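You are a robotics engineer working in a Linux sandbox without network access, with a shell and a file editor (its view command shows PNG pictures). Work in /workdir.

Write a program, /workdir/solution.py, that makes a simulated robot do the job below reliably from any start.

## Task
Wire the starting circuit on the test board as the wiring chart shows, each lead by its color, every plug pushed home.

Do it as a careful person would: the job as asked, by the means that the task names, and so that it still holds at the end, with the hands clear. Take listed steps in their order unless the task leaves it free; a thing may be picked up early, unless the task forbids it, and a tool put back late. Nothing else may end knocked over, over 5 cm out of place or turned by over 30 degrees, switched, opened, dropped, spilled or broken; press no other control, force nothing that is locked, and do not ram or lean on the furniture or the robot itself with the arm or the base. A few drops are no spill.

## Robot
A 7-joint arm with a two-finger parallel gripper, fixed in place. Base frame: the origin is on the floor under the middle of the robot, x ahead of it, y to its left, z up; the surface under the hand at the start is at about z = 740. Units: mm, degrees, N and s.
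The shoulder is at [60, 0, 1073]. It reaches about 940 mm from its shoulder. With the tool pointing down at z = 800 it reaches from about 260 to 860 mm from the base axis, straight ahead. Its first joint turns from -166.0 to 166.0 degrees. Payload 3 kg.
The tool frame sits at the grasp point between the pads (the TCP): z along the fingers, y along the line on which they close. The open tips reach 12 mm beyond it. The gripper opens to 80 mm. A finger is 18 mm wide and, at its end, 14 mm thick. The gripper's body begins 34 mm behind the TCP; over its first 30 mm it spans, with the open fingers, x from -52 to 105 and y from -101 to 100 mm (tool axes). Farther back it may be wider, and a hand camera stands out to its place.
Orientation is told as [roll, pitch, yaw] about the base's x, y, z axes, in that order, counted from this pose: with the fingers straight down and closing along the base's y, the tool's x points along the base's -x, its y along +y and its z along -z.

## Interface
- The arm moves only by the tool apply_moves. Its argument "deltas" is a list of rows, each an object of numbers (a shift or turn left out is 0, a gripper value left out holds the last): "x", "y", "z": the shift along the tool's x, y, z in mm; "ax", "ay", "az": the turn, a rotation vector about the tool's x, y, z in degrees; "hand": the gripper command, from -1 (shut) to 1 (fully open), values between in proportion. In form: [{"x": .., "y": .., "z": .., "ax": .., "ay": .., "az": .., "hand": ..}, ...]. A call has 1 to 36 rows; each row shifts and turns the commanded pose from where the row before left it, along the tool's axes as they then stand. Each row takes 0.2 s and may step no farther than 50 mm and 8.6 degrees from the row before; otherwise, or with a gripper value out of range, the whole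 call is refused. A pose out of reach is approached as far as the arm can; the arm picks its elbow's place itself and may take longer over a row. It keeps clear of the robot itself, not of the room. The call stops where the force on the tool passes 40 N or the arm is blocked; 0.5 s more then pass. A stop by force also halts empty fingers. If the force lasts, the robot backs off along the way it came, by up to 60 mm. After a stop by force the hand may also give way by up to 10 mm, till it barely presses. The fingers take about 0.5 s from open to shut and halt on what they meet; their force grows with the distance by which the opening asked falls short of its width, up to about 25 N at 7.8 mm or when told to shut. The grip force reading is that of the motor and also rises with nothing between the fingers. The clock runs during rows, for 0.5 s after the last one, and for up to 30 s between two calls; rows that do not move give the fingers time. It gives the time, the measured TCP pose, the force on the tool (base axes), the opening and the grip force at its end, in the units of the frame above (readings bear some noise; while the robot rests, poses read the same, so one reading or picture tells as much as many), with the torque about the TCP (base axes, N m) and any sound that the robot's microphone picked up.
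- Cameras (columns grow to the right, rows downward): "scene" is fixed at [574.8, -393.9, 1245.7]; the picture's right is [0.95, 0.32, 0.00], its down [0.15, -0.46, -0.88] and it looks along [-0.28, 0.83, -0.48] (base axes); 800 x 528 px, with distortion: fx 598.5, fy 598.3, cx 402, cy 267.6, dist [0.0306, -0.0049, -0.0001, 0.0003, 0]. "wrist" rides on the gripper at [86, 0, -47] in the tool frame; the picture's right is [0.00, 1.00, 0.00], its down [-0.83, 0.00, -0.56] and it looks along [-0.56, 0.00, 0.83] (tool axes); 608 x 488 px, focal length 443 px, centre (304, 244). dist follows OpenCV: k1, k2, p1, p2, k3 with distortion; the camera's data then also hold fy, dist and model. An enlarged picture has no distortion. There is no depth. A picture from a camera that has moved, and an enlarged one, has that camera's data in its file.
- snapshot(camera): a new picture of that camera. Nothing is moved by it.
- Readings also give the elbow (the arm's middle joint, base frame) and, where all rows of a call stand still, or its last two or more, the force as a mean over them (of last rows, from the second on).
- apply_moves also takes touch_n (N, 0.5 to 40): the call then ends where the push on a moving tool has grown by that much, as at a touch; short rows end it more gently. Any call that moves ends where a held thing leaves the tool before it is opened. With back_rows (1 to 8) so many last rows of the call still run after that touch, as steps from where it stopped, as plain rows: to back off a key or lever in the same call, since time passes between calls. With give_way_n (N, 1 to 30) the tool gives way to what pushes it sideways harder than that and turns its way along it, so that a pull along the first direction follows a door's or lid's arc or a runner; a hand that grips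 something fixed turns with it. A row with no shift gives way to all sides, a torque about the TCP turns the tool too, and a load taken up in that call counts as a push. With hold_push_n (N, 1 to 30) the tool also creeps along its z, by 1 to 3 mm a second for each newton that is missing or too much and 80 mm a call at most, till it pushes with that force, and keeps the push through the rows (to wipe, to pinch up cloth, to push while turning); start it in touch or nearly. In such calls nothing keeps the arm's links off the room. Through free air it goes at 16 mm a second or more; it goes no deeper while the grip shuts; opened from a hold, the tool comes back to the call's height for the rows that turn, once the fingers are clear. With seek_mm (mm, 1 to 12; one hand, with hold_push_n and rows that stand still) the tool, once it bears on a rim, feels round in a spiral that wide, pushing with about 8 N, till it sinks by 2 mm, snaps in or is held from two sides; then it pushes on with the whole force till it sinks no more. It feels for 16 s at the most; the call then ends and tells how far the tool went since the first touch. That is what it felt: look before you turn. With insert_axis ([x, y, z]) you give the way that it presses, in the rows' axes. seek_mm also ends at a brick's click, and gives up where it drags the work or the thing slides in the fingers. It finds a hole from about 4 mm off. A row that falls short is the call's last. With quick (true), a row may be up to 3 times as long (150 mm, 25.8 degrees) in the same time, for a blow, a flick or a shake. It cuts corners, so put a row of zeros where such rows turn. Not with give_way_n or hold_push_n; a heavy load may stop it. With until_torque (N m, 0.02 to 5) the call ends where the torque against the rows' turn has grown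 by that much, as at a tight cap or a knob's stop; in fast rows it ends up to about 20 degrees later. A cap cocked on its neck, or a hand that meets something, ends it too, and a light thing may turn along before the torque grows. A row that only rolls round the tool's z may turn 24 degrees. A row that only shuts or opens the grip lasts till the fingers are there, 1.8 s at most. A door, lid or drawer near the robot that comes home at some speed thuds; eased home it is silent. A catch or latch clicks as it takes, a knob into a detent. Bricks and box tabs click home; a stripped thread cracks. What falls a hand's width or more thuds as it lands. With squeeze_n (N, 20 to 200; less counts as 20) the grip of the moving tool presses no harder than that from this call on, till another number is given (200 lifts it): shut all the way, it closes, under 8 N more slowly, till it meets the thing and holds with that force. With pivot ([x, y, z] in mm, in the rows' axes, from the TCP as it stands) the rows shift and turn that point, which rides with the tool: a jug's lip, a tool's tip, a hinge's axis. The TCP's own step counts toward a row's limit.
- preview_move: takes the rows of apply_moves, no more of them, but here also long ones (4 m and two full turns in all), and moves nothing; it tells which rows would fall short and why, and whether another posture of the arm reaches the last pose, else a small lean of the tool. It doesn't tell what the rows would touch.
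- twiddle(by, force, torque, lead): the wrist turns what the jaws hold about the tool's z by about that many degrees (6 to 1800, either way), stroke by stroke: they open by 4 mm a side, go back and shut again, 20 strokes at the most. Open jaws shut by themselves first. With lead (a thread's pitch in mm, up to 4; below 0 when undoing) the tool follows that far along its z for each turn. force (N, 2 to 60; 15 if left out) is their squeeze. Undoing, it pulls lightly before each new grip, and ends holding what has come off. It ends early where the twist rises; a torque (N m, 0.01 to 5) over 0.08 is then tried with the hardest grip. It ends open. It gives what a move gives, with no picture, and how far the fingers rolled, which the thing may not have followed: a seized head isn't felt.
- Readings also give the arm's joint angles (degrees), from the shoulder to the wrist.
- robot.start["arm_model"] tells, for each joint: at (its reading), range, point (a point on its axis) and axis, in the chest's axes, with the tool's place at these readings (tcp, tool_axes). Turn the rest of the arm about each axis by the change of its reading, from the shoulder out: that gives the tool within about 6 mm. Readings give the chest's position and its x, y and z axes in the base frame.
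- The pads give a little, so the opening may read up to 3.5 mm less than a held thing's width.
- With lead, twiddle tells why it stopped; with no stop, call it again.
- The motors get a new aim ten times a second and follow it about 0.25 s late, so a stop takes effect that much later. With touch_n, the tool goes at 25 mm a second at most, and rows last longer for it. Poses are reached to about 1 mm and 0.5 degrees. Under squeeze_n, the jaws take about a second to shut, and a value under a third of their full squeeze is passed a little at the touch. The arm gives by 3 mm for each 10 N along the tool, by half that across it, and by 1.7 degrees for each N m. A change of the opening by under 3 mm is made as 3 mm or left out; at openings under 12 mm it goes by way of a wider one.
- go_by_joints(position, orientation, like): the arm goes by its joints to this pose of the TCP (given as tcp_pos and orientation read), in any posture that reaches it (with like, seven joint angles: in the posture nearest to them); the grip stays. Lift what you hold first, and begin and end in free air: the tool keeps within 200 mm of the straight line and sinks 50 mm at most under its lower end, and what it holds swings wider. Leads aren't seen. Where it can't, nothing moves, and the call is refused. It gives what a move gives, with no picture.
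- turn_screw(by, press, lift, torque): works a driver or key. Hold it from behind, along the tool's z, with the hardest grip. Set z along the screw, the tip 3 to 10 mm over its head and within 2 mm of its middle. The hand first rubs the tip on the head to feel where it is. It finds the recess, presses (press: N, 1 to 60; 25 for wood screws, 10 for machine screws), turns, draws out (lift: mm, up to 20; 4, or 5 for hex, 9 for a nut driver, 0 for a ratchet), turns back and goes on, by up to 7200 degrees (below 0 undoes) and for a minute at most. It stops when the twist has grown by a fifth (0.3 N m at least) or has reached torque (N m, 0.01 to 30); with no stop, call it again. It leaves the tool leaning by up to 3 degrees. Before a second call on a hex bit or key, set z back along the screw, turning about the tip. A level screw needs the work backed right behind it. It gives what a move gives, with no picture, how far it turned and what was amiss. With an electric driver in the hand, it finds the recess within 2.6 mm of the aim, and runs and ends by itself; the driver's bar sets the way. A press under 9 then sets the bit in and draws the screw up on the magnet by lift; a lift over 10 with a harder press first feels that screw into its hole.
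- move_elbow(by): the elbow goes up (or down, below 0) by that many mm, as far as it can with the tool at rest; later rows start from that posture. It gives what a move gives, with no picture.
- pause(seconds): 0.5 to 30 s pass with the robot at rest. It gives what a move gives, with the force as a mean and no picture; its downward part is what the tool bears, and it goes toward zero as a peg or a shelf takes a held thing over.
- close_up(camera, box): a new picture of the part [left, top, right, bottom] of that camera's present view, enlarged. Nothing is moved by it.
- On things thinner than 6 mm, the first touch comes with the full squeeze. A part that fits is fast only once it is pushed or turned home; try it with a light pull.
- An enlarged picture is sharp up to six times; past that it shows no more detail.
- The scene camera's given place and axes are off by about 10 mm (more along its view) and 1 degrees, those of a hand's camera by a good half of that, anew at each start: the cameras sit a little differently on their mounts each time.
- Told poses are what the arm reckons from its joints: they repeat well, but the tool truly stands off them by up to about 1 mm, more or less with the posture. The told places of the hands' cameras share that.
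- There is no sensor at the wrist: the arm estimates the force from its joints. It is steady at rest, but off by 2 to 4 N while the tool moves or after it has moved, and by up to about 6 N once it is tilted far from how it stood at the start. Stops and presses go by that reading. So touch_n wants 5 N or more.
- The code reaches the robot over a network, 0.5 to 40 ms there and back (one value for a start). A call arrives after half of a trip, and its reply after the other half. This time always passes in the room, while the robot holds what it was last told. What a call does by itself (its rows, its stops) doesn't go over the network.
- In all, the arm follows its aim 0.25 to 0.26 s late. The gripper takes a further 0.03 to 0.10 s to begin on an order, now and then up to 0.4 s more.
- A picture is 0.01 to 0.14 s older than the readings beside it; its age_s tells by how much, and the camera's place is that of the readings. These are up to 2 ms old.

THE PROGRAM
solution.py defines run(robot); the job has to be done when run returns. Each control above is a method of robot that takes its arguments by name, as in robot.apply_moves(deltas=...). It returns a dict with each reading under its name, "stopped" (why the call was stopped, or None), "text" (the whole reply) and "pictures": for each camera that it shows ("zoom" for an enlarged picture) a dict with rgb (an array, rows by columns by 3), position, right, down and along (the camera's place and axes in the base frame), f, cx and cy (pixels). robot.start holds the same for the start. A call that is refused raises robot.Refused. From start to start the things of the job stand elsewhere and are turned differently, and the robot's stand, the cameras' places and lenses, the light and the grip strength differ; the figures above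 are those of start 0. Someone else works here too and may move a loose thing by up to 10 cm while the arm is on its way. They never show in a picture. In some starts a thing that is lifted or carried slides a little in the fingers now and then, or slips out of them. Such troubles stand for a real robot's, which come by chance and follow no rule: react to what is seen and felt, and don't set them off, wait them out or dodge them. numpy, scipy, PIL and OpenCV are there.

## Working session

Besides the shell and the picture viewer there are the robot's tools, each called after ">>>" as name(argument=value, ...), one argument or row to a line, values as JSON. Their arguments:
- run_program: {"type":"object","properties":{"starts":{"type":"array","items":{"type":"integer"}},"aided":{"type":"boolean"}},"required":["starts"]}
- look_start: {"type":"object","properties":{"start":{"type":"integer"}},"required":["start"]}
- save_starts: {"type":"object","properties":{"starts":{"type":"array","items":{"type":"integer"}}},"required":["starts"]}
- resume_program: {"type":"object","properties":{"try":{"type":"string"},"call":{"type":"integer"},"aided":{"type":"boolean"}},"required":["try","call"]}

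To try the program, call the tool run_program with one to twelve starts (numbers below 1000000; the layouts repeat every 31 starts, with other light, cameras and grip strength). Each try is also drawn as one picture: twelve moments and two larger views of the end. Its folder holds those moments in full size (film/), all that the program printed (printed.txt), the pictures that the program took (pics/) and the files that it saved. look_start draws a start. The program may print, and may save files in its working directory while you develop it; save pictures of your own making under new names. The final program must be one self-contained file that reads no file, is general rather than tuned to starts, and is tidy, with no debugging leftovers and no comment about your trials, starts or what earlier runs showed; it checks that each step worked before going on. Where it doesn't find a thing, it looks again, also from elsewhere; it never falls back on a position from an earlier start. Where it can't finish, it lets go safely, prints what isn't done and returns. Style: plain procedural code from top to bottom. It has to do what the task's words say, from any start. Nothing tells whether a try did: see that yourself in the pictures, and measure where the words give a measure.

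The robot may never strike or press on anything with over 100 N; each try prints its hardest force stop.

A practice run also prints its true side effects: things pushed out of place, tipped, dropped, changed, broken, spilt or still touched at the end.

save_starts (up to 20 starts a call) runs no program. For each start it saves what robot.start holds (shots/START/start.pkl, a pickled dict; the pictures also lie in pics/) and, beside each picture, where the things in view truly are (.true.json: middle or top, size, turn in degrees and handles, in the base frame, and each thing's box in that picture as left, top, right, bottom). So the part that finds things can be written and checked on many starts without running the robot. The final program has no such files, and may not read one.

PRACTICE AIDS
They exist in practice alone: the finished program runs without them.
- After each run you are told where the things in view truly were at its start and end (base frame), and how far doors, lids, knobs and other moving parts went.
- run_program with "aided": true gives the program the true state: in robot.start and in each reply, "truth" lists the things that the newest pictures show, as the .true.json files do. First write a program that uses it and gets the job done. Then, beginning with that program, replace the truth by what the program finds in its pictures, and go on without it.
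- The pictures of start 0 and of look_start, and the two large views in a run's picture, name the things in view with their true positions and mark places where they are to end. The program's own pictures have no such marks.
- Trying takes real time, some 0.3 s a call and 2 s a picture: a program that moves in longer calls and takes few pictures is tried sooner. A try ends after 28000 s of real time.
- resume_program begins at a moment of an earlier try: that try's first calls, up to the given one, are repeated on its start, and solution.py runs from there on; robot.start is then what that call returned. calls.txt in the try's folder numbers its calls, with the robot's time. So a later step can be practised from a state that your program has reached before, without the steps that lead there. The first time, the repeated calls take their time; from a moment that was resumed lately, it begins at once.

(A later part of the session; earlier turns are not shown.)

```bash
cd /workdir && cat src/40_arm.py src/45_calib.py
```

```text
# ---------------------------------------------------------------- the arm and its clearance

def swing_of(position, heading, tilt):
    """Heading counted from the way back to the robot, in the turn that the wrist allows."""
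    return wrap(heading - bearing(position) - 180.0, 45.0 - 0.9 * max(tilt, 0.0))


def swung(position, swing, tilt):
    """The goal with that swing, as far as the last joint allows it."""
    spare = 1.35 * max(tilt, 0.0)
    return position, bearing(position) + 180 + np.clip(swing, -104 - spare, 198 - 0.6 * spare), tilt


def angle_about(axis, start, end):
    return np.degrees(np.arctan2(np.cross(start, end) @ axis, start @ end))


def posture(job, position, heading, tilt):
    """The elbow-up posture for a pose: joint angles, their margin to limits and a straight wrist, and the forearm."""
    x, _, z = attitude(heading, tilt).T
    out, leaning = toward(bearing(position - job["shoulder"])), abs(tilt) > 20
    forearm = out - UP
    for _ in range(6):
        offset = forearm if leaning else out
        offset = offset - (offset @ z) * z
        offset /= np.linalg.norm(offset)
        wrist = position - 207 * z - 88 * offset - job["shoulder"]
        reach, out = np.linalg.norm(wrist), toward(bearing(wrist))
        if reach > 715:
            return np.zeros(7), -1.0, np.array([position, position])
        upper = np.arccos(wrist[2] / reach) - np.arccos((326.6 ** 2 + reach ** 2 - 392.8 ** 2) / (2 * 326.6 * reach))
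        elbow = 326.6 * (np.sin(upper) * out + np.cos(upper) * UP)
        lower = np.degrees(np.arctan2((wrist - elbow) @ out, (wrist - elbow)[2])) + 12.1
        forearm = np.sin(np.radians(lower)) * out + np.cos(np.radians(lower)) * UP
    lean = np.degrees(upper) - 14.6
    hinge = np.cross(offset, z)
    joints = np.array([bearing(out), lean, 0, lower - lean, angle_about(forearm, np.cross(UP, out), hinge),
                       angle_about(hinge, forearm, z), wrap(angle_about(z, -offset, x), -45)])
    low, high = job["limits"].T
    margin = min((joints - low).min(), (high - joints).min(), joints[3] - 25, 2 * (joints[5] - 10) if leaning else 90)
    return joints, margin, np.linspace(wrist, elbow, 8) + job["shoulder"]


def prism(outline, y0, y1, pitch=7.0):
    """Points on a solid of the hand: an outline in the tool's x-z plane, drawn along y."""
    outline = np.array(outline, float)
    edge = np.vstack([np.linspace(a, b, int(np.linalg.norm(b - a) / pitch) + 1, endpoint=False)
                      for a, b in zip(outline, np.roll(outline, -1, 0))])
    return np.array([(x, y, z) for y in np.linspace(y0, y1, int((y1 - y0) / pitch) + 2) for x, z in edge])


HAND = np.vstack([
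    prism([(-20, -34), (20, -34), (30, -100), (-30, -100)], -102, 102),
    prism([(-52, -46), (-30, -46), (-30, -86), (-52, -86)], -18, 18),
    prism([(96, -50), (115, -75), (92, -90), (74, -65)], -15, 15),
    prism([(80, -72), (88, -84), (30, -108), (28, -94)], -7, 7),
    prism([(-36, -100), (36, -100), (36, -168), (-36, -168)], -94, 105, 12),
    prism([(-48, -108), (48, -108), (50, -285), (-50, -285)], -45, 45, 14)])


def finger_points(opening):
    inner = opening / 2
    finger = np.vstack([prism([(-9, 12), (9, 12), (9, -8), (-9, -8)], inner, inner + 14, 4),
                        prism([(-10, -22), (10, -22), (10, -34), (-10, -34)], inner + 13, inner + 27, 5)])
    return np.vstack([finger, finger * [1, -1, 1]])


def board_solid(board, box):
    """A box of the board frame as a solid: (middle, axes, half sizes)."""
    middle = from_board(board, [(box[0] + box[1]) / 2, (box[2] + box[3]) / 2, box[4] / 2])
    return middle, spin(board[3]), np.array([box[1] - box[0], box[3] - box[2], box[4]]) / 2


def chart_solid(chart):
    foot, top = np.array(CHART_FACE, float)
    slope = np.append(0.0, top - foot) / np.linalg.norm(top - foot)
    axes = spin(chart[3]) @ np.column_stack([[1, 0, 0], np.cross(slope, [1, 0, 0]), slope])
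    middle = from_board(chart, np.append(0.0, (foot + top) / 2)) + 10 * axes[:, 1]
    return middle, axes, np.array([CHART_WIDTH / 2 + 8, 18, np.linalg.norm(top - foot) / 2 + 8])


def distance_to(solids, points):
    """Distance of each point from the nearest solid, below 0 inside one."""
    nearest = np.full(len(points), np.inf)
    for middle, axes, half in solids:
        over = np.abs((points - middle) @ axes) - half
        nearest = np.minimum(nearest, np.linalg.norm(np.maximum(over, 0), axis=1) + np.minimum(over.max(1), 0))
    return nearest


def fixed_solids(job):
    boxes = [PLATE] + DARK_BLOCKS + GREY_BLOCKS + FITTINGS
    for u, v, z in (SOCKETS[name] for name in job["seated"]):
        boxes.append((u - 7, u + 7, v - 7, v + 7, z + 26))
        boxes.append((u - 3, u + 3, v - 3, v + 3, z + 38))
    return [board_solid(job["board"], box) for box in boxes] + [chart_solid(job["chart"])]


def room_at(job, solids, position, heading, tilt, opening):
    """Clearance of the fingers, clearance of the hand and arm, and the joints' margin at a pose."""
    axes = attitude(heading, tilt)
    _, margin, forearm = posture(job, position, heading, tilt)
    links = min(distance_to(solids, forearm).min(), forearm[:, 2].min() - job["board"][2]) - 80
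    hand = distance_to(solids, HAND @ axes.T + position).min()
    return distance_to(solids, finger_points(opening) @ axes.T + position).min(), min(hand, links), margin


# ---------------------------------------------------------------- moving

def tool_pose(job):
    reading = job["reading"]
    return (np.array(reading["tcp_pos"], float),
            Rotation.from_euler("xyz", reading["orientation"], degrees=True).as_matrix() @ TOOL_DOWN)


def tool_state(job):
    """The present position, heading and tilt."""
    position, axes = tool_pose(job)
    return position, bearing(axes[:, 1]) + 90, np.degrees(np.arctan2(axes[2, 0], -axes[2, 2]))


def rows_through(position, axes, poses):
    rows = []
    for next_position, next_axes in poses:
        turn = Rotation.from_matrix(axes.T @ next_axes).as_rotvec(degrees=True)
        count = int(np.linalg.norm(turn) / 8.4) + 1
        for _ in range(count):
            step = axes.T @ (next_position - position) / count
            rows.append(dict(zip(("x", "y", "z", "ax", "ay", "az"), map(float, [*step, *turn / count]))))
            axes = axes @ turned(turn / count)
        position = next_position
    return rows


def path_through(state, goals, step):
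    """States, a row apart, from state through the goals; the heading keeps within the last joint's turn."""
    path = []
    for goal in goals:
        start = np.array([*state[0], swing_of(*state), state[2]])
        change = np.array([*goal[0], swing_of(*goal), goal[2]]) - start
        sweep = abs(change[3] + wrap(bearing(goal[0]) - bearing(state[0])))
        count = int(max(np.linalg.norm(change[:3]) / step, np.hypot(sweep, change[4]) / 6.5)) + 1
        for point in start + np.outer(np.arange(1, count + 1) / count, change):
            path.append(swung(point[:3], *point[3:]))
        path[-1] = goal
        state = goal
    return path


def send(job, rows, **options):
    """Runs rows and notes what was heard; True if all of them ran."""
    for first in range(0, len(rows), 36):
        job["reading"] = job["robot"].apply_moves(deltas=rows[first:first + 36], **options)
        job["heard"] += " " + str(job["reading"].get("heard", ""))
        dbg_move(job, rows[first:first + 36], options)  # DBG
        if job["reading"]["stopped"]:
            return False
    return True


def rows_to(job, goals, step=35.0):
    path = path_through(tool_state(job), goals, step)
    return rows_through(*tool_pose(job), [(p, attitude(heading, tilt)) for p, heading, tilt in path])


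def move(job, *goals, step=35.0, opening=None, **options):
    """Moves through goals, each (position, heading, tilt); True on arrival."""
    rows = rows_to(job, goals, step)
    if opening is not None:
        rows[0]["hand"] = opening / 40.0 - 1.0
    return send(job, rows, **options) and np.linalg.norm(tool_pose(job)[0] - goals[-1][0]) < 8


def shift(job, vector, step=35.0, **options):
    """Shifts the commanded pose, whatever load the tool bears."""
    count = int(np.linalg.norm(vector) / step) + 1
    row = dict(zip("xyz", map(float, tool_pose(job)[1].T @ vector / count)))
    return send(job, [row] * count, **options)


def set_grip(job, opening):
    send(job, [{"hand": opening / 40.0 - 1.0}])
    return job["reading"]["grip_width"]


def raise_elbow(job):
    if abs(job["reading"]["joint angles"][2]) > 15:
        job["reading"] = job["robot"].move_elbow(by=300)
        dbg_move(job, [], {})  # DBG


def travel(job, goal, opening=None):
    """Takes the empty hand to goal: up, across above the leads and the chart, and down."""
    position, heading, tilt = tool_state(job)
    near = np.linalg.norm((goal[0] - position)[:2]) < 25 and abs(wrap(goal[1] - heading)) < 15 and abs(goal[2] - tilt) < 15
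    if near:
        return move(job, goal, opening=opening)
    height = BENCH_Z + (CRUISE if "chart" in job else 340)
    while True:
        start = (np.append(position[:2], max(position[2], height)), heading, tilt)
        end = (np.append(goal[0][:2], max(goal[0][2], height)), *goal[1:])
        if height >= BENCH_Z + 340 or all(
                distance_to([chart_solid(job["chart"])], HAND @ attitude(h, t).T + p).min() > 25
                for p, h, t in path_through(start, [end], 35.0)):
            break
        height += 40
    if not move(job, start):
        return False
    raise_elbow(job)
    if abs(job["reading"]["joint angles"][2]) > 70:
        reset_posture(job, end)
    if not move(job, end, opening=opening) and not reset_posture(job, end):
        return False
    return move(job, goal)


def reset_posture(job, goal):
    """Goes by the joints to the elbow-up posture of a pose high over the bench."""
    position = np.append(goal[0][:2], max(goal[0][2], BENCH_Z + 380))
    shift(job, UP * max(0.0, BENCH_Z + 380 - tool_pose(job)[0][2]))
    angles = Rotation.from_matrix(attitude(*goal[1:]) @ TOOL_DOWN).as_euler("xyz", degrees=True)
    try:
        job["reading"] = job["robot"].go_by_joints(position=position.tolist(), orientation=angles.tolist(),
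                                                   like=posture(job, position, *goal[1:])[0].tolist())
    except job["robot"].Refused:
        return False
    return not job["reading"]["stopped"] and move(job, goal)


def photograph(job, box=None, steady=False):
    """A view of the wrist camera, enlarged if a box is given."""
    if not steady:
        job["reading"] = job["robot"].pause(seconds=0.5)
    if box is None:
        picture = job["robot"].snapshot(camera="wrist")["pictures"]["wrist"]
    else:
        picture = job["robot"].close_up(camera="wrist", box=[int(edge) for edge in box])["pictures"]["zoom"]
    dbg_picture(job, picture)  # DBG
    return make_view(dict(picture, tool=tool_pose(job), opening=job["reading"]["grip_width"]), job["mount"])


def viewpoint(job, target, distance, swing=0.0, tilt=34.0):
    """The goal at which the wrist camera looks at target from that distance."""
    heading = bearing(target) + 180 + swing
    return target - attitude(heading, tilt) @ (job["eye"] + distance * job["gaze"]), heading, tilt


def look_down(job, target, distance):
    """A view of target from above and from the robot's side of the bench, or None."""
    swing = wrap(job["board"][3] + 90 - bearing(target))
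    for tilt in (30, 15, 0, -15):
        goal = viewpoint(job, target, distance, swing, tilt)
        if posture(job, *goal)[1] > 15 and travel(job, goal, opening=80):
            return photograph(job)
    return None


# ---------------------------------------------------------------- measuring the board

def ring_response(view, middle, half, cell):
    """How well a socket's ring, brass or glaring white, fits at each point of a level grid round middle."""
    patch = sample(log_colours(view), project(view, level_grid(middle, half + 9, cell)), np.nan)
    if np.isnan(patch).any():
        return np.zeros((2 * round(half / cell) + 1,) * 2, np.float32)
    radius = np.linalg.norm(level_grid(np.zeros(3), 9, cell), axis=2)
    ring, rest = (radius > 4.0) & (radius < 6.25), (radius < 3.6) | (radius > 6.6) & (radius < 8.0)
    kernel = (ring / ring.sum() - rest / rest.sum()).astype(np.float32)
    responses = [cv2.matchTemplate(ramp(tone - np.percentile(tone, 30), 0.05, full).astype(np.float32), kernel, cv2.TM_CCORR)
                 for tone, full in ((patch[..., 0] - patch[..., 2], 0.6), (patch.mean(2), 0.8))]
    return responses[0] if responses[0].max() > 0.4 else responses[1]


def find_ring(view, middle, half):
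    """The pixel of the ring's middle, if one shows within half of where it is expected."""
    cell = 0.25
    response = ring_response(view, middle, half, cell)
    if response.max() < 0.4 or response.max() > response[1:-1, 1:-1].max():
        return None
    weight = np.maximum(response - 0.9 * response.max(), 0)
    return project(view, np.tensordot(weight, level_grid(middle, half, cell), 2) / weight.sum())


def sight_rings(job, view, half):
    """Sightings (view, socket, pixel) of the rings, all of them shifted alike by up to half."""
    view = make_view(view, job["mount"])
    places = {name: from_board(job["board"], place) for name, place in SOCKETS.items()}
    votes = sum(cv2.GaussianBlur(cv2.dilate(np.maximum(ring_response(view, place, half, 0.5), 0) ** 2, np.ones((7, 7))), (0, 0), 2)
                for place in places.values())
    offset = level_grid(np.zeros(3), half, 0.5).reshape(-1, 3)[votes.argmax()]
    seen = [(view, name, find_ring(view, place + offset, 4)) for name, place in places.items()]
    return [sighting for sighting in seen if sighting[2] is not None]


def fit_board(job, height, doubt):
    """Fits the board's pose and the wrist camera's mount to the sightings; the bench is at height, give or take doubt."""
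    def misses(values):
        rows = [(project(make_view(view, values[4:]), from_board(values[:4], SOCKETS[name])) - pixel)
                * np.linalg.norm(view["eye"] - job["board"][:3]) / view["f"] / 0.4 for view, name, pixel in job["sightings"]]
        return np.concatenate(rows + [values[4:7] / 6, values[7:] / 0.8, [(values[2] - height) / doubt]])

    fit = least_squares(misses, np.append(job["board"], job["mount"]), loss="soft_l1", x_scale=[1, 1, 1, .3, 1, 1, 1, .2, .2, .2])
    job["board"], job["mount"] = fit.x[:4], fit.x[4:]
    return 0.4 * np.percentile(np.abs(fit.fun[:-7]), 80)


def locate_board(job):
    """Finds the board roughly, in the scene camera or else by sweeping the bench with the wrist camera."""
    robot = job["robot"]
    score, board = search_board(make_view(robot.snapshot(camera="scene")["pictures"]["scene"]))
    first = bearing(tool_pose(job)[0])
    targets = [board[:3]] if score > 0.55 else []
    targets += [520 * toward(first + turn) + BENCH_Z * UP for turn in (0, 35, -35, 70, -70)]
    for target in targets:
        goal = viewpoint(job, target, 470)
        if not (reset_posture(job, goal) or travel(job, goal)):
            continue
        score, board = search_board(photograph(job))
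        dbg("board", score, board)  # DBG
        if score > 0.6:
            job["board"] = board
            if measure_board(job):
                return True
    return False


def measure_board(job):
    """Sights the sockets from several sides, which fixes both the board and the camera's mount."""
    views, job["sightings"] = [], []
    for u, distance, swing, tilt in ((0, 360, 0, 30), (-50, 290, -80, 20), (50, 290, 30, 50), (60, 250, 90, -10),
                                     (0, 300, 170, 0), (-70, 250, 110, -15), (0, 240, -10, 10)):
        if travel(job, viewpoint(job, from_board(job["board"], [u, 0, 45]), distance, swing, tilt)):
            views.append(photograph(job))
            job["sightings"] += sight_rings(job, views[-1], 20)
            if len(job["sightings"]) < 4:
                return False
            error = fit_board(job, BENCH_Z, 3)
            dbg("rings", len(job["sightings"]), error, job["board"], job["mount"])  # DBG
    job["sightings"] = [sighting for view in views for sighting in sight_rings(job, view, 2)]
    return len(job["sightings"]) >= 25 and fit_board(job, BENCH_Z, 10) < 1.0


def locate_chart(job):
    """Finds the chart, which stands behind the board and which the hand has to keep off."""
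    across, up = (g.ravel() for g in np.meshgrid(np.linspace(-1, 1, 15), np.linspace(0, 1, 9)))
    rim = (np.abs(across) == 1) | (up == 0) | (up == 1)
    foot, top = np.array(CHART_FACE, float)

    def face(grow):
        share = up[rim] + (2 * up[rim] - 1) * grow / np.linalg.norm(top - foot)
        return np.column_stack([across[rim] * (CHART_WIDTH / 2 + grow), foot + np.outer(share, top - foot)])

    for u in (30, -60, 120):
        if not travel(job, viewpoint(job, from_board(job["board"], [u, 270, 90]), 560, 0, 2)):
            continue
        view = photograph(job)
        logs = log_colours(view)
        warmth = logs[..., 0] - logs[..., 2]
        paper = ramp(warmth - np.percentile(warmth, 75), -0.25, -0.45) * ramp(logs.mean(2) - np.median(logs), -0.3, 0.0)
        paper = cv2.GaussianBlur(paper.astype(np.float32), (0, 0), 2.0)
        feet = from_board(job["board"], [(a, b, 0) for a in range(-200, 201, 8) for b in range(200, 421, 6)])
        fits = []
        for yaw in job["board"][3] + np.arange(-30, 31, 2):
            inner, outer = (sample(paper, project(view, feet[:, None] + face(grow) @ spin(yaw).T), np.nan) for grow in (-6, 6))
            scores = np.nan_to_num(inner - outer).mean(1)
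            fits.append((scores.max(), np.append(feet[scores.argmax()], yaw)))
        score, chart = max(fits, key=lambda fit: fit[0])
        dbg("chart", score, chart)  # DBG
        if score > 0.3:
            job["chart"] = chart
            return True
    return False
```

```bash
cd /workdir && cat src/50_plugs.py src/55_hold.py
```

```text
# ---------------------------------------------------------------- seeing the plugs

MAP_CELL = 3.0
MAP = level_grid(np.zeros(3), 720, MAP_CELL)[100:-100]
STATIONS = [(-330, -60, 0), (330, -60, 0), (0, -120, 0), (-330, 140, 0), (330, 140, 0), (0, 100, 0), (-540, -60, 0), (540, -60, 0)]


def colour_maps(view):
    """For each lead colour and for bare wood, how much each pixel looks like it."""
    logs = log_colours(view)
    tones = np.stack([logs.mean(2), logs[..., 0] - logs[..., 1], logs[..., 1] - logs[..., 2]], -1)
    warmth = tones[..., 1] + tones[..., 2]
    wood = np.median(tones[np.abs(warmth - np.percentile(warmth, 80)) < 0.12], axis=0)
    light, rg, gb = (tones - wood).transpose(2, 0, 1)
    maps = {"red": ramp(rg - gb, 0.25, 0.6), "green": ramp(-rg, 0.28, 0.5),
            "yellow": ramp(gb - rg + 0.4 * np.minimum(light, 0.1), 0.17, 0.42) * ramp(rg, -0.45, -0.25)}
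    neutral = ramp(-gb - rg, 0.2, 0.42) * (1 - maps["green"]) * (1 - maps["red"])
    thin = cv2.morphologyEx(logs.max(2), cv2.MORPH_BLACKHAT, np.ones((11, 11)))
    dark = ramp(thin, 0.6, 1.0) * ramp(light, -0.5, -0.8) * (1 - maps["green"]) * (1 - maps["red"])
    maps["black"], maps["white"] = np.maximum(neutral * ramp(light, 0.05, -0.15), dark), neutral * ramp(light, 0.05, 0.25)
    maps["wood"] = 1 - np.maximum.reduce([neutral, dark, maps["red"], maps["green"], maps["yellow"]])
    return {name: image.astype(np.float32) for name, image in maps.items()}


def plug_pattern():
    """Points (along, across) on and round a plug's outline, and weights that add up to 1 on a plug."""
    along, across = (g.ravel() for g in np.meshgrid(np.arange(-30, 19.1, 1.5), np.arange(-10.5, 10.6, 1.5)))
    half = np.interp(along, [-23, -13.1, -13], [2.2, 4, 6])
    depth = np.minimum(half - np.abs(across), BODY / 2 - along)
    weights = np.clip(depth / 2.5, -1, 1) * (depth > -4.6) * ((along < BODY / 2) | (np.abs(across) > 2.5))
    weights = np.where(weights > 0, weights / weights[weights > 0].sum(), weights / -weights[weights < 0].sum())
    return along[weights != 0], across[weights != 0], weights[weights != 0]


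PATTERN = plug_pattern()


def axis_of(plug):
    """A plug is (x, y, z, heading, rise): the middle of its body and the way its pin points."""
    heading, rise = np.radians(plug[..., 3]), np.radians(plug[..., 4])
    return np.stack([np.cos(heading) * np.cos(rise), np.sin(heading) * np.cos(rise), np.sin(rise)], -1)


def plug_scores(view, image, plugs):
    along, across, weights = PATTERN
    axes = axis_of(plugs)
    sides = np.cross(axes, plugs[:, :3] - view["eye"])
    sides /= np.linalg.norm(sides, axis=1, keepdims=True)
    points = plugs[:, None, :3] + along[:, None] * axes[:, None] + across[:, None] * sides[:, None]
    return sample(image, project(view, points)) @ weights


def climb(scores, start, steps, rounds=30):
    """Pattern search for the top of a function that scores many points at once."""
    moves = np.stack(np.meshgrid(*[[0, -step, step] if step else [0] for step in steps]), -1).reshape(-1, len(steps))
    best, size = np.array(start, float), 1.0
    for _ in range(rounds):
        values = scores(best + size * moves)
        best = best + size * moves[values.argmax()]
        size *= 0.5 if values.argmax() == 0 else 1.0
        if size < 0.05:
            break
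    return float(values.max()), best


def bench_maps(job, view):
    """The colour maps, and under "open" the pixels hidden neither by the board, the chart nor the fingers."""
    shown = np.ones(view["rgb"].shape[:2], np.float32)
    corners = np.array([(x, y, z) for x in (-1, 1) for y in (-1, 1) for z in (-1, 1)])
    solids = [board_solid(job["board"], box) for box in [PLATE] + DARK_BLOCKS + GREY_BLOCKS + FITTINGS]
    clouds = [middle + (corners * (half + 1)) @ axes.T for middle, axes, half in solids + [chart_solid(job["chart"])]]
    position, axes = view["tool"]
    clouds += np.split(finger_points(view["opening"]) @ axes.T + position, 2)
    for cloud in clouds:
        cloud = cloud[(cloud - view["eye"]) @ view["axes"][:, 2] > 20]
        if len(cloud) > 2:
            cv2.fillConvexPoly(shown, cv2.convexHull(np.rint(project(view, cloud)).astype(np.int32)), 0.0)
    return dict(colour_maps(view), open=shown)


def round_plug(plug, along, across):
    """Level grid of points at the plug's height, by their distances along and across it."""
    along, across = np.meshgrid(along, across)
    return plug[:3] + along[..., None] * toward(plug[3]) + across[..., None] * toward(plug[3] + 90)


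def find_plugs(job, view, maps, colour, middle, half):
    """The plugs of a colour, two at most, that lie on the bench within half of middle."""
    grid = level_grid(np.append(middle[:2], job["board"][2] + 6), half, 1.5)
    solid = cv2.GaussianBlur(sample(maps[colour], project(view, grid)), (0, 0), 2.6) * sample(maps["open"], project(view, grid))
    solid *= cv2.blur(sample(maps["wood"], project(view, grid)), (25, 25)) > 0.2
    peaks = (solid > 0.62) & (solid == cv2.dilate(solid, np.ones((9, 9))))
    turns = np.array([[*(slide * toward(heading)), heading, 0] for heading in range(0, 360, 12) for slide in (-6, -3, 0, 3, 6)])
    fits, kept = [], []
    for point in grid[peaks][np.argsort(-solid[peaks])[:60]]:
        starts = np.append(point, [0, 0]) + turns
        start = starts[plug_scores(view, maps[colour], starts).argmax()]
        fits.append(climb(lambda plugs: plug_scores(view, maps[colour], plugs), start, [1.5, 1.5, 0, 5, 0]))
    for score, plug in sorted(fits, key=lambda fit: -fit[0]):
        body, flanks = (project(view, round_plug(plug, np.arange(-20, 21, 2), across)) for across in ([0], [-12, 12]))
        if (score > 0.7 and sample(maps["open"], body).mean() > 0.75 and sample(maps["wood"], flanks).mean() > 0.3
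                and all(np.linalg.norm(plug[:3] - other[:3]) > 11 for other in kept)):
            kept.append(plug)
            dbg("   plug", colour, score, to_board(job["board"], plug[:3]), wrap(plug[3] - job["board"][3]))  # DBG
    return kept[:2]


def in_the_way(view, maps, colour, plug):
    """The area of other leads on the plug and where the fingers go down beside it, in square mm."""
    points = round_plug(plug, np.arange(-22, 30), np.arange(-27, 28))
    along, across = np.meshgrid(np.arange(-22, 30), np.abs(np.arange(-27, 28)))
    others = np.maximum.reduce([maps[name] for name in CHART if name != colour and {name, colour} != {"black", "white"}])
    own, others = (sample(image * maps["open"], project(view, points)) > 0.6 for image in (maps[colour], others))
    beside = (across > 10) & (along < 12)
    return int(((own | others) & beside).sum() + (others & (across > 4) & (across <= 10)).sum())


def chart_bench(job, view, maps):
    """Enters what a view shows into the map of the bench and into the lists of loose plugs."""
    pixels = project(view, from_board(job["board"], MAP))
    shown = sample(maps["open"], pixels) > 0.99
    for name in job["map"]:
        job["map"][name] = np.where(shown, sample(maps[name], pixels) > 0.5, job["map"][name])
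    job["top"] |= job["map"]["wood"]
    middle = view["eye"] + view["axes"][:, 2] * (job["board"][2] - view["eye"][2]) / view["axes"][2, 2]
    found = {colour: find_plugs(job, view, maps, colour, middle, 360) for colour in CHART}
    for colour, plugs in found.items():
        unseen = [old for old in job["loose"][colour] if all(np.linalg.norm(old[:3] - new[:3]) > 11 for new in plugs)
                  and sample(maps["open"], project(view, round_plug(old, [-25, 0, 25], [-12, 12]))).min() < 0.5]
        job["loose"][colour] = (plugs + unseen)[:2]
    return found


def survey(job, colour, count):
    """Looks over the bench until it has seen count plugs of the colour; gives each with what is in its way."""
    hint = np.mean([plug[:3] for plug in job["loose"][colour]] or [job["board"][:3]], axis=0)
    stations = from_board(job["board"], STATIONS)
    seen = []
    for index in np.argsort(np.linalg.norm(stations - hint, axis=1) + 300 * (np.arange(len(stations)) >= 2)):
        view = look_down(job, stations[index], 450)
        if view is None:
            continue
        maps = bench_maps(job, view)
        seen += [(plug, in_the_way(view, maps, colour, plug)) for plug in chart_bench(job, view, maps)[colour]
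                 if all(np.linalg.norm(plug[:3] - other[:3]) > 11 for other, _ in seen)]
        if len(seen) >= count:
            break
    return seen



def plug_outline():
    """Rows (along, across, outward along, outward across, on the body's side, on its end) round a plug."""
    rows = [(t, 2, 0, 1, 0, 0) for t in np.arange(16, 25, 0.7)]
    rows += [(BODY / 2 + PIN - 2 + 2 * np.cos(a), 2 * np.sin(a), np.cos(a), np.sin(a), 0, 0) for a in (0.2, 0.6, 1.0)]
    rows += [(t, np.interp(t, [-23, -13], [2.75, 4.25]), 0, 1, 0, 0) for t in np.arange(-22.4, -15, 0.6)]
    rows += [(t, 0, 0, 1, 1, 0) for t in np.arange(-9, 10, 1.5)]
    rows += [(BODY / 2, y, 1, 0, 0, 1) for y in (2.8, 3.3, 3.8, 4.3)]
    return np.vstack([rows, np.array(rows) * [1, -1, 1, -1, -1, 1]]).T


def fit_plug(views, plug):
    """A plug's pose, with its height and rise, from its outline in two close views: (score, plug)."""
    along, across, out_along, out_across, on_side, on_end = plug_outline()
    images = [cv2.GaussianBlur(-np.diff(log_colours(view), axis=2), (0, 0), 0.7) for view in views]

    def scores(plugs):
        axes, total = axis_of(plugs), 0.0
        for view, image in zip(views, images):
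            rays = plugs[:, :3] - view["eye"]
            sides = np.cross(axes, rays)
            slant = np.abs((axes * rays).sum(1)) / np.linalg.norm(sides, axis=1)
            sides /= np.linalg.norm(sides, axis=1, keepdims=True)
            half = 1.5 + 4.5 * (np.abs(sides[:, 2]) + np.sqrt(1 - sides[:, 2] ** 2))
            inner, outer = (sample(image, project(view, plugs[:, None, :3]
                                                  + (along + gap * out_along + 4.5 * np.outer(slant, on_end))[..., None] * axes[:, None]
                                                  + (across + gap * out_across + np.outer(half, on_side))[..., None] * sides[:, None]))
                            for gap in (-0.6, 0.6))
            steps = np.where(along > 14, np.maximum((inner - outer) @ [0.3, 1.0], 0), np.linalg.norm(inner - outer, axis=2))
            total = total + np.sqrt(steps).mean(1)
        return total / len(views)

    sight = (views[-1]["eye"] - plug[:3]) / (views[-1]["eye"][2] - plug[2])
    starts = np.array([[*(plug[:3] + lift * sight + slide * toward(plug[3])), plug[3] + turn, rise] for lift in range(-2, 15, 2)
                       for slide in (-2, -1, 0, 1, 2) for turn in (-2, 0, 2) for rise in range(-30, 21, 5)])
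    return max((climb(scores, start, [0.4, 0.4, 1, 1, 2.5]) for start in starts[np.argsort(-scores(starts))[:3]]), key=lambda fit: fit[0])


def fit_cable(job, views, colour, stretch):
    """A level stretch of cable, given like a plug, from two close views: (score, stretch)."""
    images = [cv2.GaussianBlur(bench_maps(job, view)[colour], (0, 0), 1.5) for view in views]

    def scores(stretches):
        axes = axis_of(stretches)[:, None]
        line = stretches[:, None, :3] + np.arange(-12, 13, 2.0)[:, None] * axes
        return np.min([sum(weight * sample(image, project(view, line + across * np.cross(axes, UP))).mean(1)
                           for across, weight in ((-1, 0.5), (1, 0.5), (-5, -0.5), (5, -0.5))) for view, image in zip(views, images)], axis=0)

    starts = np.array([[*(stretch[:3] + across * toward(stretch[3] + 90) + lift * UP), stretch[3] + turn, 0]
                       for across in np.arange(-12, 12.1, 1) for lift in range(-4, 21, 3) for turn in range(-24, 25, 6)])
    return climb(scores, starts[scores(starts).argmax()], [0.5, 0.5, 1.5, 3, 0])

NOMINAL_HOLD = np.array([GRIP_BACK + BODY / 2, 0, -GRIP_RISE])


def hold_frame(hold):
    """A hold tells where the root of the pin is from the TCP: along the plug, across it and toward the camera.

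    Gives the root and those three directions in the tool's axes.
    """
    return attitude(0, LEAN).T @ hold[:3], attitude(0, LEAN).T


def held_outline():
    """Points on the outline of a held plug, counted from the root of its pin, and their outward directions."""
    rows = [(t, 2, 0, 0, 1) for t in np.arange(1.5, 7, 0.5)]
    rows += [(PIN - 2 + 2 * np.cos(a), 2 * np.sin(a), 0, np.cos(a), np.sin(a)) for a in np.radians(np.arange(5, 96, 10))]
    rows += [(0, y, 2, 1, 0) for y in np.arange(0.2, 4.1, 0.3)]
    rows += [(t, 6, 4.2, 0, 1) for t in np.arange(-6, -2, 0.4)]
    rows = np.vstack([rows, np.array(rows) * [1, -1, 1, 1, -1]])
    return rows[:, :3], np.column_stack([rows[:, 3:], np.zeros(len(rows))])


def fit_hold(view):
    """How the plug sits in the fingers: (how sharply its outline shows there, hold)."""
    image = cv2.GaussianBlur(log_colours(view), (0, 0), 0.002 * view["f"])
    position, axes = view["tool"]
    points, normals = held_outline()

    def scores(holds):
        inner, outer = (sample(image, project(view, (points + gap * normals + holds[:, None]) @ attitude(0, LEAN) @ axes.T + position))
                        for gap in (-0.35, 0.35))
        return np.sqrt(np.minimum(np.linalg.norm(inner - outer, axis=2), 0.6)).mean(1)

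    holds = NOMINAL_HOLD + [(along, across, 0) for along in np.arange(-9, 10, 0.3) for across in np.arange(-2, 2.1, 0.3)]
    return climb(scores, holds[scores(holds).argmax()], [0.15, 0.15, 0])
```

```bash
cd /workdir && cat src/60_plan.py
```

```text
# ---------------------------------------------------------------- planning

def loose_solids(job, plug):
    """The loose plugs other than the given one, as solids."""
    return [(other[:3] + toward(other[3]) * 2, spin(other[3]), np.array([25.0, 7.0, 6.0]))
            for plugs in job["loose"].values() for other in plugs if np.linalg.norm(other[:3] - plug[:3]) > 8]


def grasp_of(job, plug, grip=PLUGGING):
    """The pose for taking a plug.  For plugging in, the hand leans over the cable as far as the bench lets it
    and no farther than the plug's rise asks; otherwise the finger tips stay above any cable."""
    turn, tilt = grip
    if grip == PLUGGING:
        tilt += min(plug[4], 0.0)
        position = plug[:3] + attitude(plug[3], tilt) @ attitude(0, LEAN).T @ [-GRIP_BACK, 0, GRIP_RISE]
        return np.append(position[:2], max(position[2], job["board"][2] + 6 + GRIP_RISE)), plug[3], tilt
    tips = toward(abs(tilt)) @ [12, 9, 0]
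    return np.append(plug[:2], tips + max(plug[2] - 2, job["board"][2] + 5)), plug[3] + turn, tilt


def squared(grip):
    """The grip as it is once the closing fingers have turned the plug."""
    return 180 * round(grip[0] / 180), grip[1]


def raised(goal, height):
    return goal[0] + height * UP, *goal[1:]


def look_pose(grasp):
    """Where the camera sees the plug well, a little short of a grasp."""
    position, heading, tilt = grasp
    return position + 65 * UP - (25 + 0.3 * tilt) * toward(heading), heading, tilt


def fits(job, solids, grasp, spare=0.0):
    """Whether the open hand can look at a plug and take it."""
    if distance_to(solids, HAND[::3] @ attitude(*grasp[1:]).T + grasp[0]).min() < 3 + spare:
        return False
    for pose in (grasp, look_pose(grasp)):
        fingers, hand, margin = room_at(job, solids, *pose, 26)
        if fingers < 1.5 + spare or hand < 3 + spare or margin < 5 + spare:
            return False
    return True


def map_at(job, image, points):
    cells = (to_board(job["board"], points) - MAP[0, 0])[..., :2] / MAP_CELL
    return sample(image.astype(np.float32), cells.reshape(1, -1, 2) if cells.ndim < 3 else cells)


def edge_distances(job):
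    """For each cell of the map, how far it lies inside the part of the bench top that has been seen."""
    top = (job["top"] | inside(PLATE, MAP, 40)).astype(np.uint8)
    for step, size in ((cv2.MORPH_CLOSE, 4), (cv2.MORPH_OPEN, 13), (cv2.MORPH_CLOSE, 21)):
        top = cv2.morphologyEx(top, step, np.ones((size, size)), borderValue=0)
    return cv2.distanceTransform(top, cv2.DIST_L2, 5) * MAP_CELL


def bare_for(job, colour):
    """The cells of the map that are bare wood once the lead of that colour is lifted."""
    return job["map"]["wood"] | cv2.dilate(job["map"][colour].astype(np.uint8), np.ones((3, 3))).astype(bool)


def free_spots(job, plug):
    """Places with a heading where a plug would lie on bare wood, well inside the bench's edges."""
    own = np.linalg.norm((from_board(job["board"], MAP) - plug[:3] + 12 * toward(plug[3]))[..., :2], axis=2) < 40
    bare, edges = job["map"]["wood"] | own & ~inside(PLATE, MAP, 3), edge_distances(job)
    points = from_board(job["board"], MAP[::5, ::5][(edges[::5, ::5] > 50) & bare[::5, ::5]]) + 6 * UP
    spots = []
    for heading in np.arange(0, 360, 15) + job["board"][3]:
        patch = round_plug(np.array([0, 0, 0, heading]), np.arange(-34, 39, 3), np.arange(-36, 37, 3)).reshape(-1, 3)
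        clear = (map_at(job, bare, points[:, None] + patch) < 0.5).sum(1) <= 2
        spots += [[*point, heading, 0] for point in points[clear]]
    return np.array(spots).reshape(-1, 5)


def usable_grips(job, plug, grips, spare=0.0):
    """Those of the grips for which there is room at a plug and which have not failed there."""
    solids = fixed_solids(job) + loose_solids(job, plug)
    failed = [grip for place, grip in job["missed"] if np.linalg.norm(place - plug[:3]) < 8]
    return [grip for grip in grips if failed.count(grip) < 1 + (grip == PLUGGING) and len(failed) < 5
            and fits(job, solids, grasp_of(job, plug, grip), spare)]


def plan_shift(job, plug, anchor):
    """For the free plug of a lead that is seated at anchor: the plug, a grip and a spot where it could be taken
    for plugging in, or None."""
    solids = fixed_solids(job) + loose_solids(job, plug)
    grips, spots = usable_grips(job, plug, MOVING, -1.0), free_spots(job, plug)
    away = spots[:, :3] - from_board(job["board"], SOCKETS[anchor])
    bend = np.abs(wrap(spots[:, 3] - bearing(away.T)))
    cost = np.linalg.norm(spots[:, :3] - plug[:3], axis=1) + 1.2 * np.abs(wrap(spots[:, 3] - plug[3])) + 1.5 * np.maximum(bend - 45, 0)
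    cost += 150 * sum(np.linalg.norm(spots[:, :3] - old, axis=1) < 25 for old in job["tried"])
    order = np.argsort(cost)
    order = order[(np.linalg.norm(away, axis=1) + 0.4 * bend < TETHER + 45)[order]]
    for spare in (10.0, 3.0):
        for spot in spots[order[:1000]] if grips else []:
            if fits(job, solids, grasp_of(job, spot), spare):
                for grip in grips[:4]:
                    grasp, place = grasp_of(job, plug, grip), grasp_of(job, spot, squared(grip))
                    if abs(swing_of(*place) - swing_of(*grasp)) < 200 and fits(job, solids, place):
                        return plug, grip, spot
    return None


def plan_laying(job, colour, grip, near):
    """For a lead that hangs from the hand: where the hand lands its lower end, and the spot for the held end."""
    bare = bare_for(job, colour)
    solids = fixed_solids(job) + loose_solids(job, np.zeros(5))
    spots = free_spots(dict(job, map={"wood": bare}), np.zeros(5))
    back = -axis_of(spots)[:, None]
    lines = spots[:, None, :3] + np.arange(0, 281, 8)[:, None] * back
    room = cv2.distanceTransform((bare | (edge_distances(job) == 0)).astype(np.uint8), cv2.DIST_L2, 5) * MAP_CELL
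    cost = (0.3 * np.linalg.norm(spots[:, :3] - near, axis=1) + 6 * np.maximum(110 - map_at(job, edge_distances(job), lines).min(1), 0)
            + 8 * np.maximum(50 - map_at(job, room, lines), 0).mean(1) + 1000 * inside(PLATE, to_board(job["board"], lines), 50).any(1)
            + 5 * np.maximum(120 - distance_to([chart_solid(job["chart"])], lines[:, -1]), 0))
    cost += 150 * sum(np.linalg.norm(spots[:, :3] - old, axis=1) < 40 for old in job["tried"])
    for index in np.argsort(cost)[:2000]:
        place = grasp_of(job, spots[index], grip)
        landing = swung(np.append(lines[index, -1, :2], job["board"][2] + HANG), swing_of(*place), 0)
        if fits(job, solids, grasp_of(job, spots[index]), 12) and fits(job, solids, place, 5) and posture(job, *landing)[1] > 5:
            return landing, spots[index]
    return None


def cable_grasps(job, colour):
    """Straight stretches of a lead on bare wood, each with a grip; those a little behind a plug come first."""
    points = from_board(job["board"], MAP[job["map"][colour] & (edge_distances(job) > 15)]) + 6 * UP
    plugs = [plug[:3] for plug in job["loose"][colour]]
    cable, options, looked = cv2.dilate(job["map"][colour].astype(np.uint8), np.ones((3, 3))), [], []
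    for heading in np.arange(0, 180, 15) if len(points) else []:
        origin = np.array([0, 0, 0, heading])
        line, flanks = (round_plug(origin, np.arange(-12, 13, 3), across).reshape(-1, 3)
                        for across in ([0], [side * gap for side in (-1, 1) for gap in range(9, 28, 3)]))
        straight = map_at(job, cable, points[:, None] + line).mean(1)
        clear = map_at(job, job["map"]["wood"], points[:, None] + flanks).mean(1)
        good = (straight > 0.85) & (clear > 0.75)
        for point, value in zip(points[good], (straight + 5 * clear)[good]):
            ahead = min((plug - point for plug in plugs), key=np.linalg.norm, default=70 * toward(heading))
            options.append((value - abs(np.linalg.norm(ahead) - 70) / 100, np.append(point, [heading + 180 * (ahead @ toward(heading) < 0), 0])))
    for _, stretch in sorted(options, key=lambda option: -option[0]):
        if all(np.linalg.norm(stretch[:3] - other[:3]) > 15 for other in looked):
            looked.append(stretch)
            for grip in usable_grips(job, stretch, MOVING, 1.0)[:1]:
                yield stretch, grip


def seat_pose(job, socket, heading, hold, height=0.0):
    """The pose in which a held plug's body is height above the socket's mouth."""
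    root = from_board(job["board"], SOCKETS[socket]) + height * UP
    return root - attitude(heading, LEAN - 90) @ hold_frame(hold)[0], heading, LEAN - 90


def heading_values(job, socket, seated):
    """For each heading with room for the hand at a socket, how ample that room is."""
    solids = fixed_solids(dict(job, seated=[name for name in seated if name != socket]))
    values = {}
    for heading in job["board"][3] + np.arange(-70, 171, 5):
        fingers, hand, margin = room_at(job, solids, *seat_pose(job, socket, heading, NOMINAL_HOLD, 1), 23)
        if min(fingers, hand) > 1 and margin > 4:
            margin = min(margin, posture(job, *seat_pose(job, socket, heading, NOMINAL_HOLD, 70))[1])
            values[heading] = min(hand, 1.5 * (margin - 3), 15) + 0.02 * min(hand, 2 * margin)
    return values


def lane_spot(job, socket, lane, distance):
    return np.append(from_board(job["board"], [*SOCKETS[socket][:2], 6]) + distance * toward(lane), [lane, 0])


def landing_pose(job, hover, lane):
    """Where the hand is when the hanging plug is over the far end of its lane."""
    return np.append(hover[0][:2], job["board"][2] + HANG) + (LANE + 45) * toward(lane) + 60 * toward(hover[1]), hover[1], 0.0


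def lane_values(job, colour, socket):
    """For each direction from a socket, how well the lead's free plug would lie there."""
    bare, edges, values = bare_for(job, colour), edge_distances(job), {}
    others = dict(job, seated=[*job["seated"], socket], loose={name: plugs for name, plugs in job["loose"].items() if name != colour})
    solids = fixed_solids(others) + loose_solids(others, np.zeros(5))
    standing = from_board(job["board"], np.reshape([SOCKETS[name] for name in job["seated"]], (-1, 3)))
    for lane in job["board"][3] + np.arange(-180, 180, 5):
        strip = round_plug(lane_spot(job, socket, lane, LANE), np.arange(-60, 91, 3), np.arange(-45, 46, 3))
        edge = map_at(job, edges, strip[15]).min()
        if edge < 30 or inside(PLATE, to_board(job["board"], strip), 5).any() or distance_to([chart_solid(job["chart"])], strip[15]).min() < 110:
            continue
        _, hand, margin = np.mean([np.clip(room_at(job, solids, *grasp_of(job, lane_spot(job, socket, lane, LANE + off)), 27), -5, 20)
                                   for off in (-30, 0, 20)], axis=0)
        clutter = (map_at(job, bare, strip) < 0.5).sum()
        along, across, _ = ((standing - lane_spot(job, socket, lane, 0)[:3]) @ spin(lane)).T
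        failed = sum(name == socket and abs(wrap(lane - old)) < 25 for name, old in job["failed"])
        values[lane] = (0.4 * hand + 0.25 * margin + 0.15 * min(edge, 70) - 5 * min(clutter, 8) / 8 - 0.06 * clutter
                        - 4 * (ramp(np.abs(across), 45, 15) * (along > 0)).sum() - 10 * failed)
    return values


def plan_lead(job, colour):
    """The socket to fill first, the hand's heading there and the lane for the free plug, or None."""
    options = []
    for first, second in (CHART[colour], CHART[colour][::-1]):
        later = max(heading_values(job, second, [*job["seated"], first]).values(), default=-99)
        lanes = lane_values(job, colour, first)
        for heading, room in heading_values(job, first, job["seated"]).items():
            options += [(value + min(room, 13) + 0.2 * room + min(later, 12) + 0.12 * min(abs(wrap(heading - lane)), 90), first, heading, lane)
                        for lane, value in lanes.items()]
    return next(((socket, heading, lane) for _, socket, heading, lane in sorted(options, reverse=True)
                 if posture(job, *landing_pose(job, seat_pose(job, socket, heading, NOMINAL_HOLD), lane))[1] > 5), None)
```

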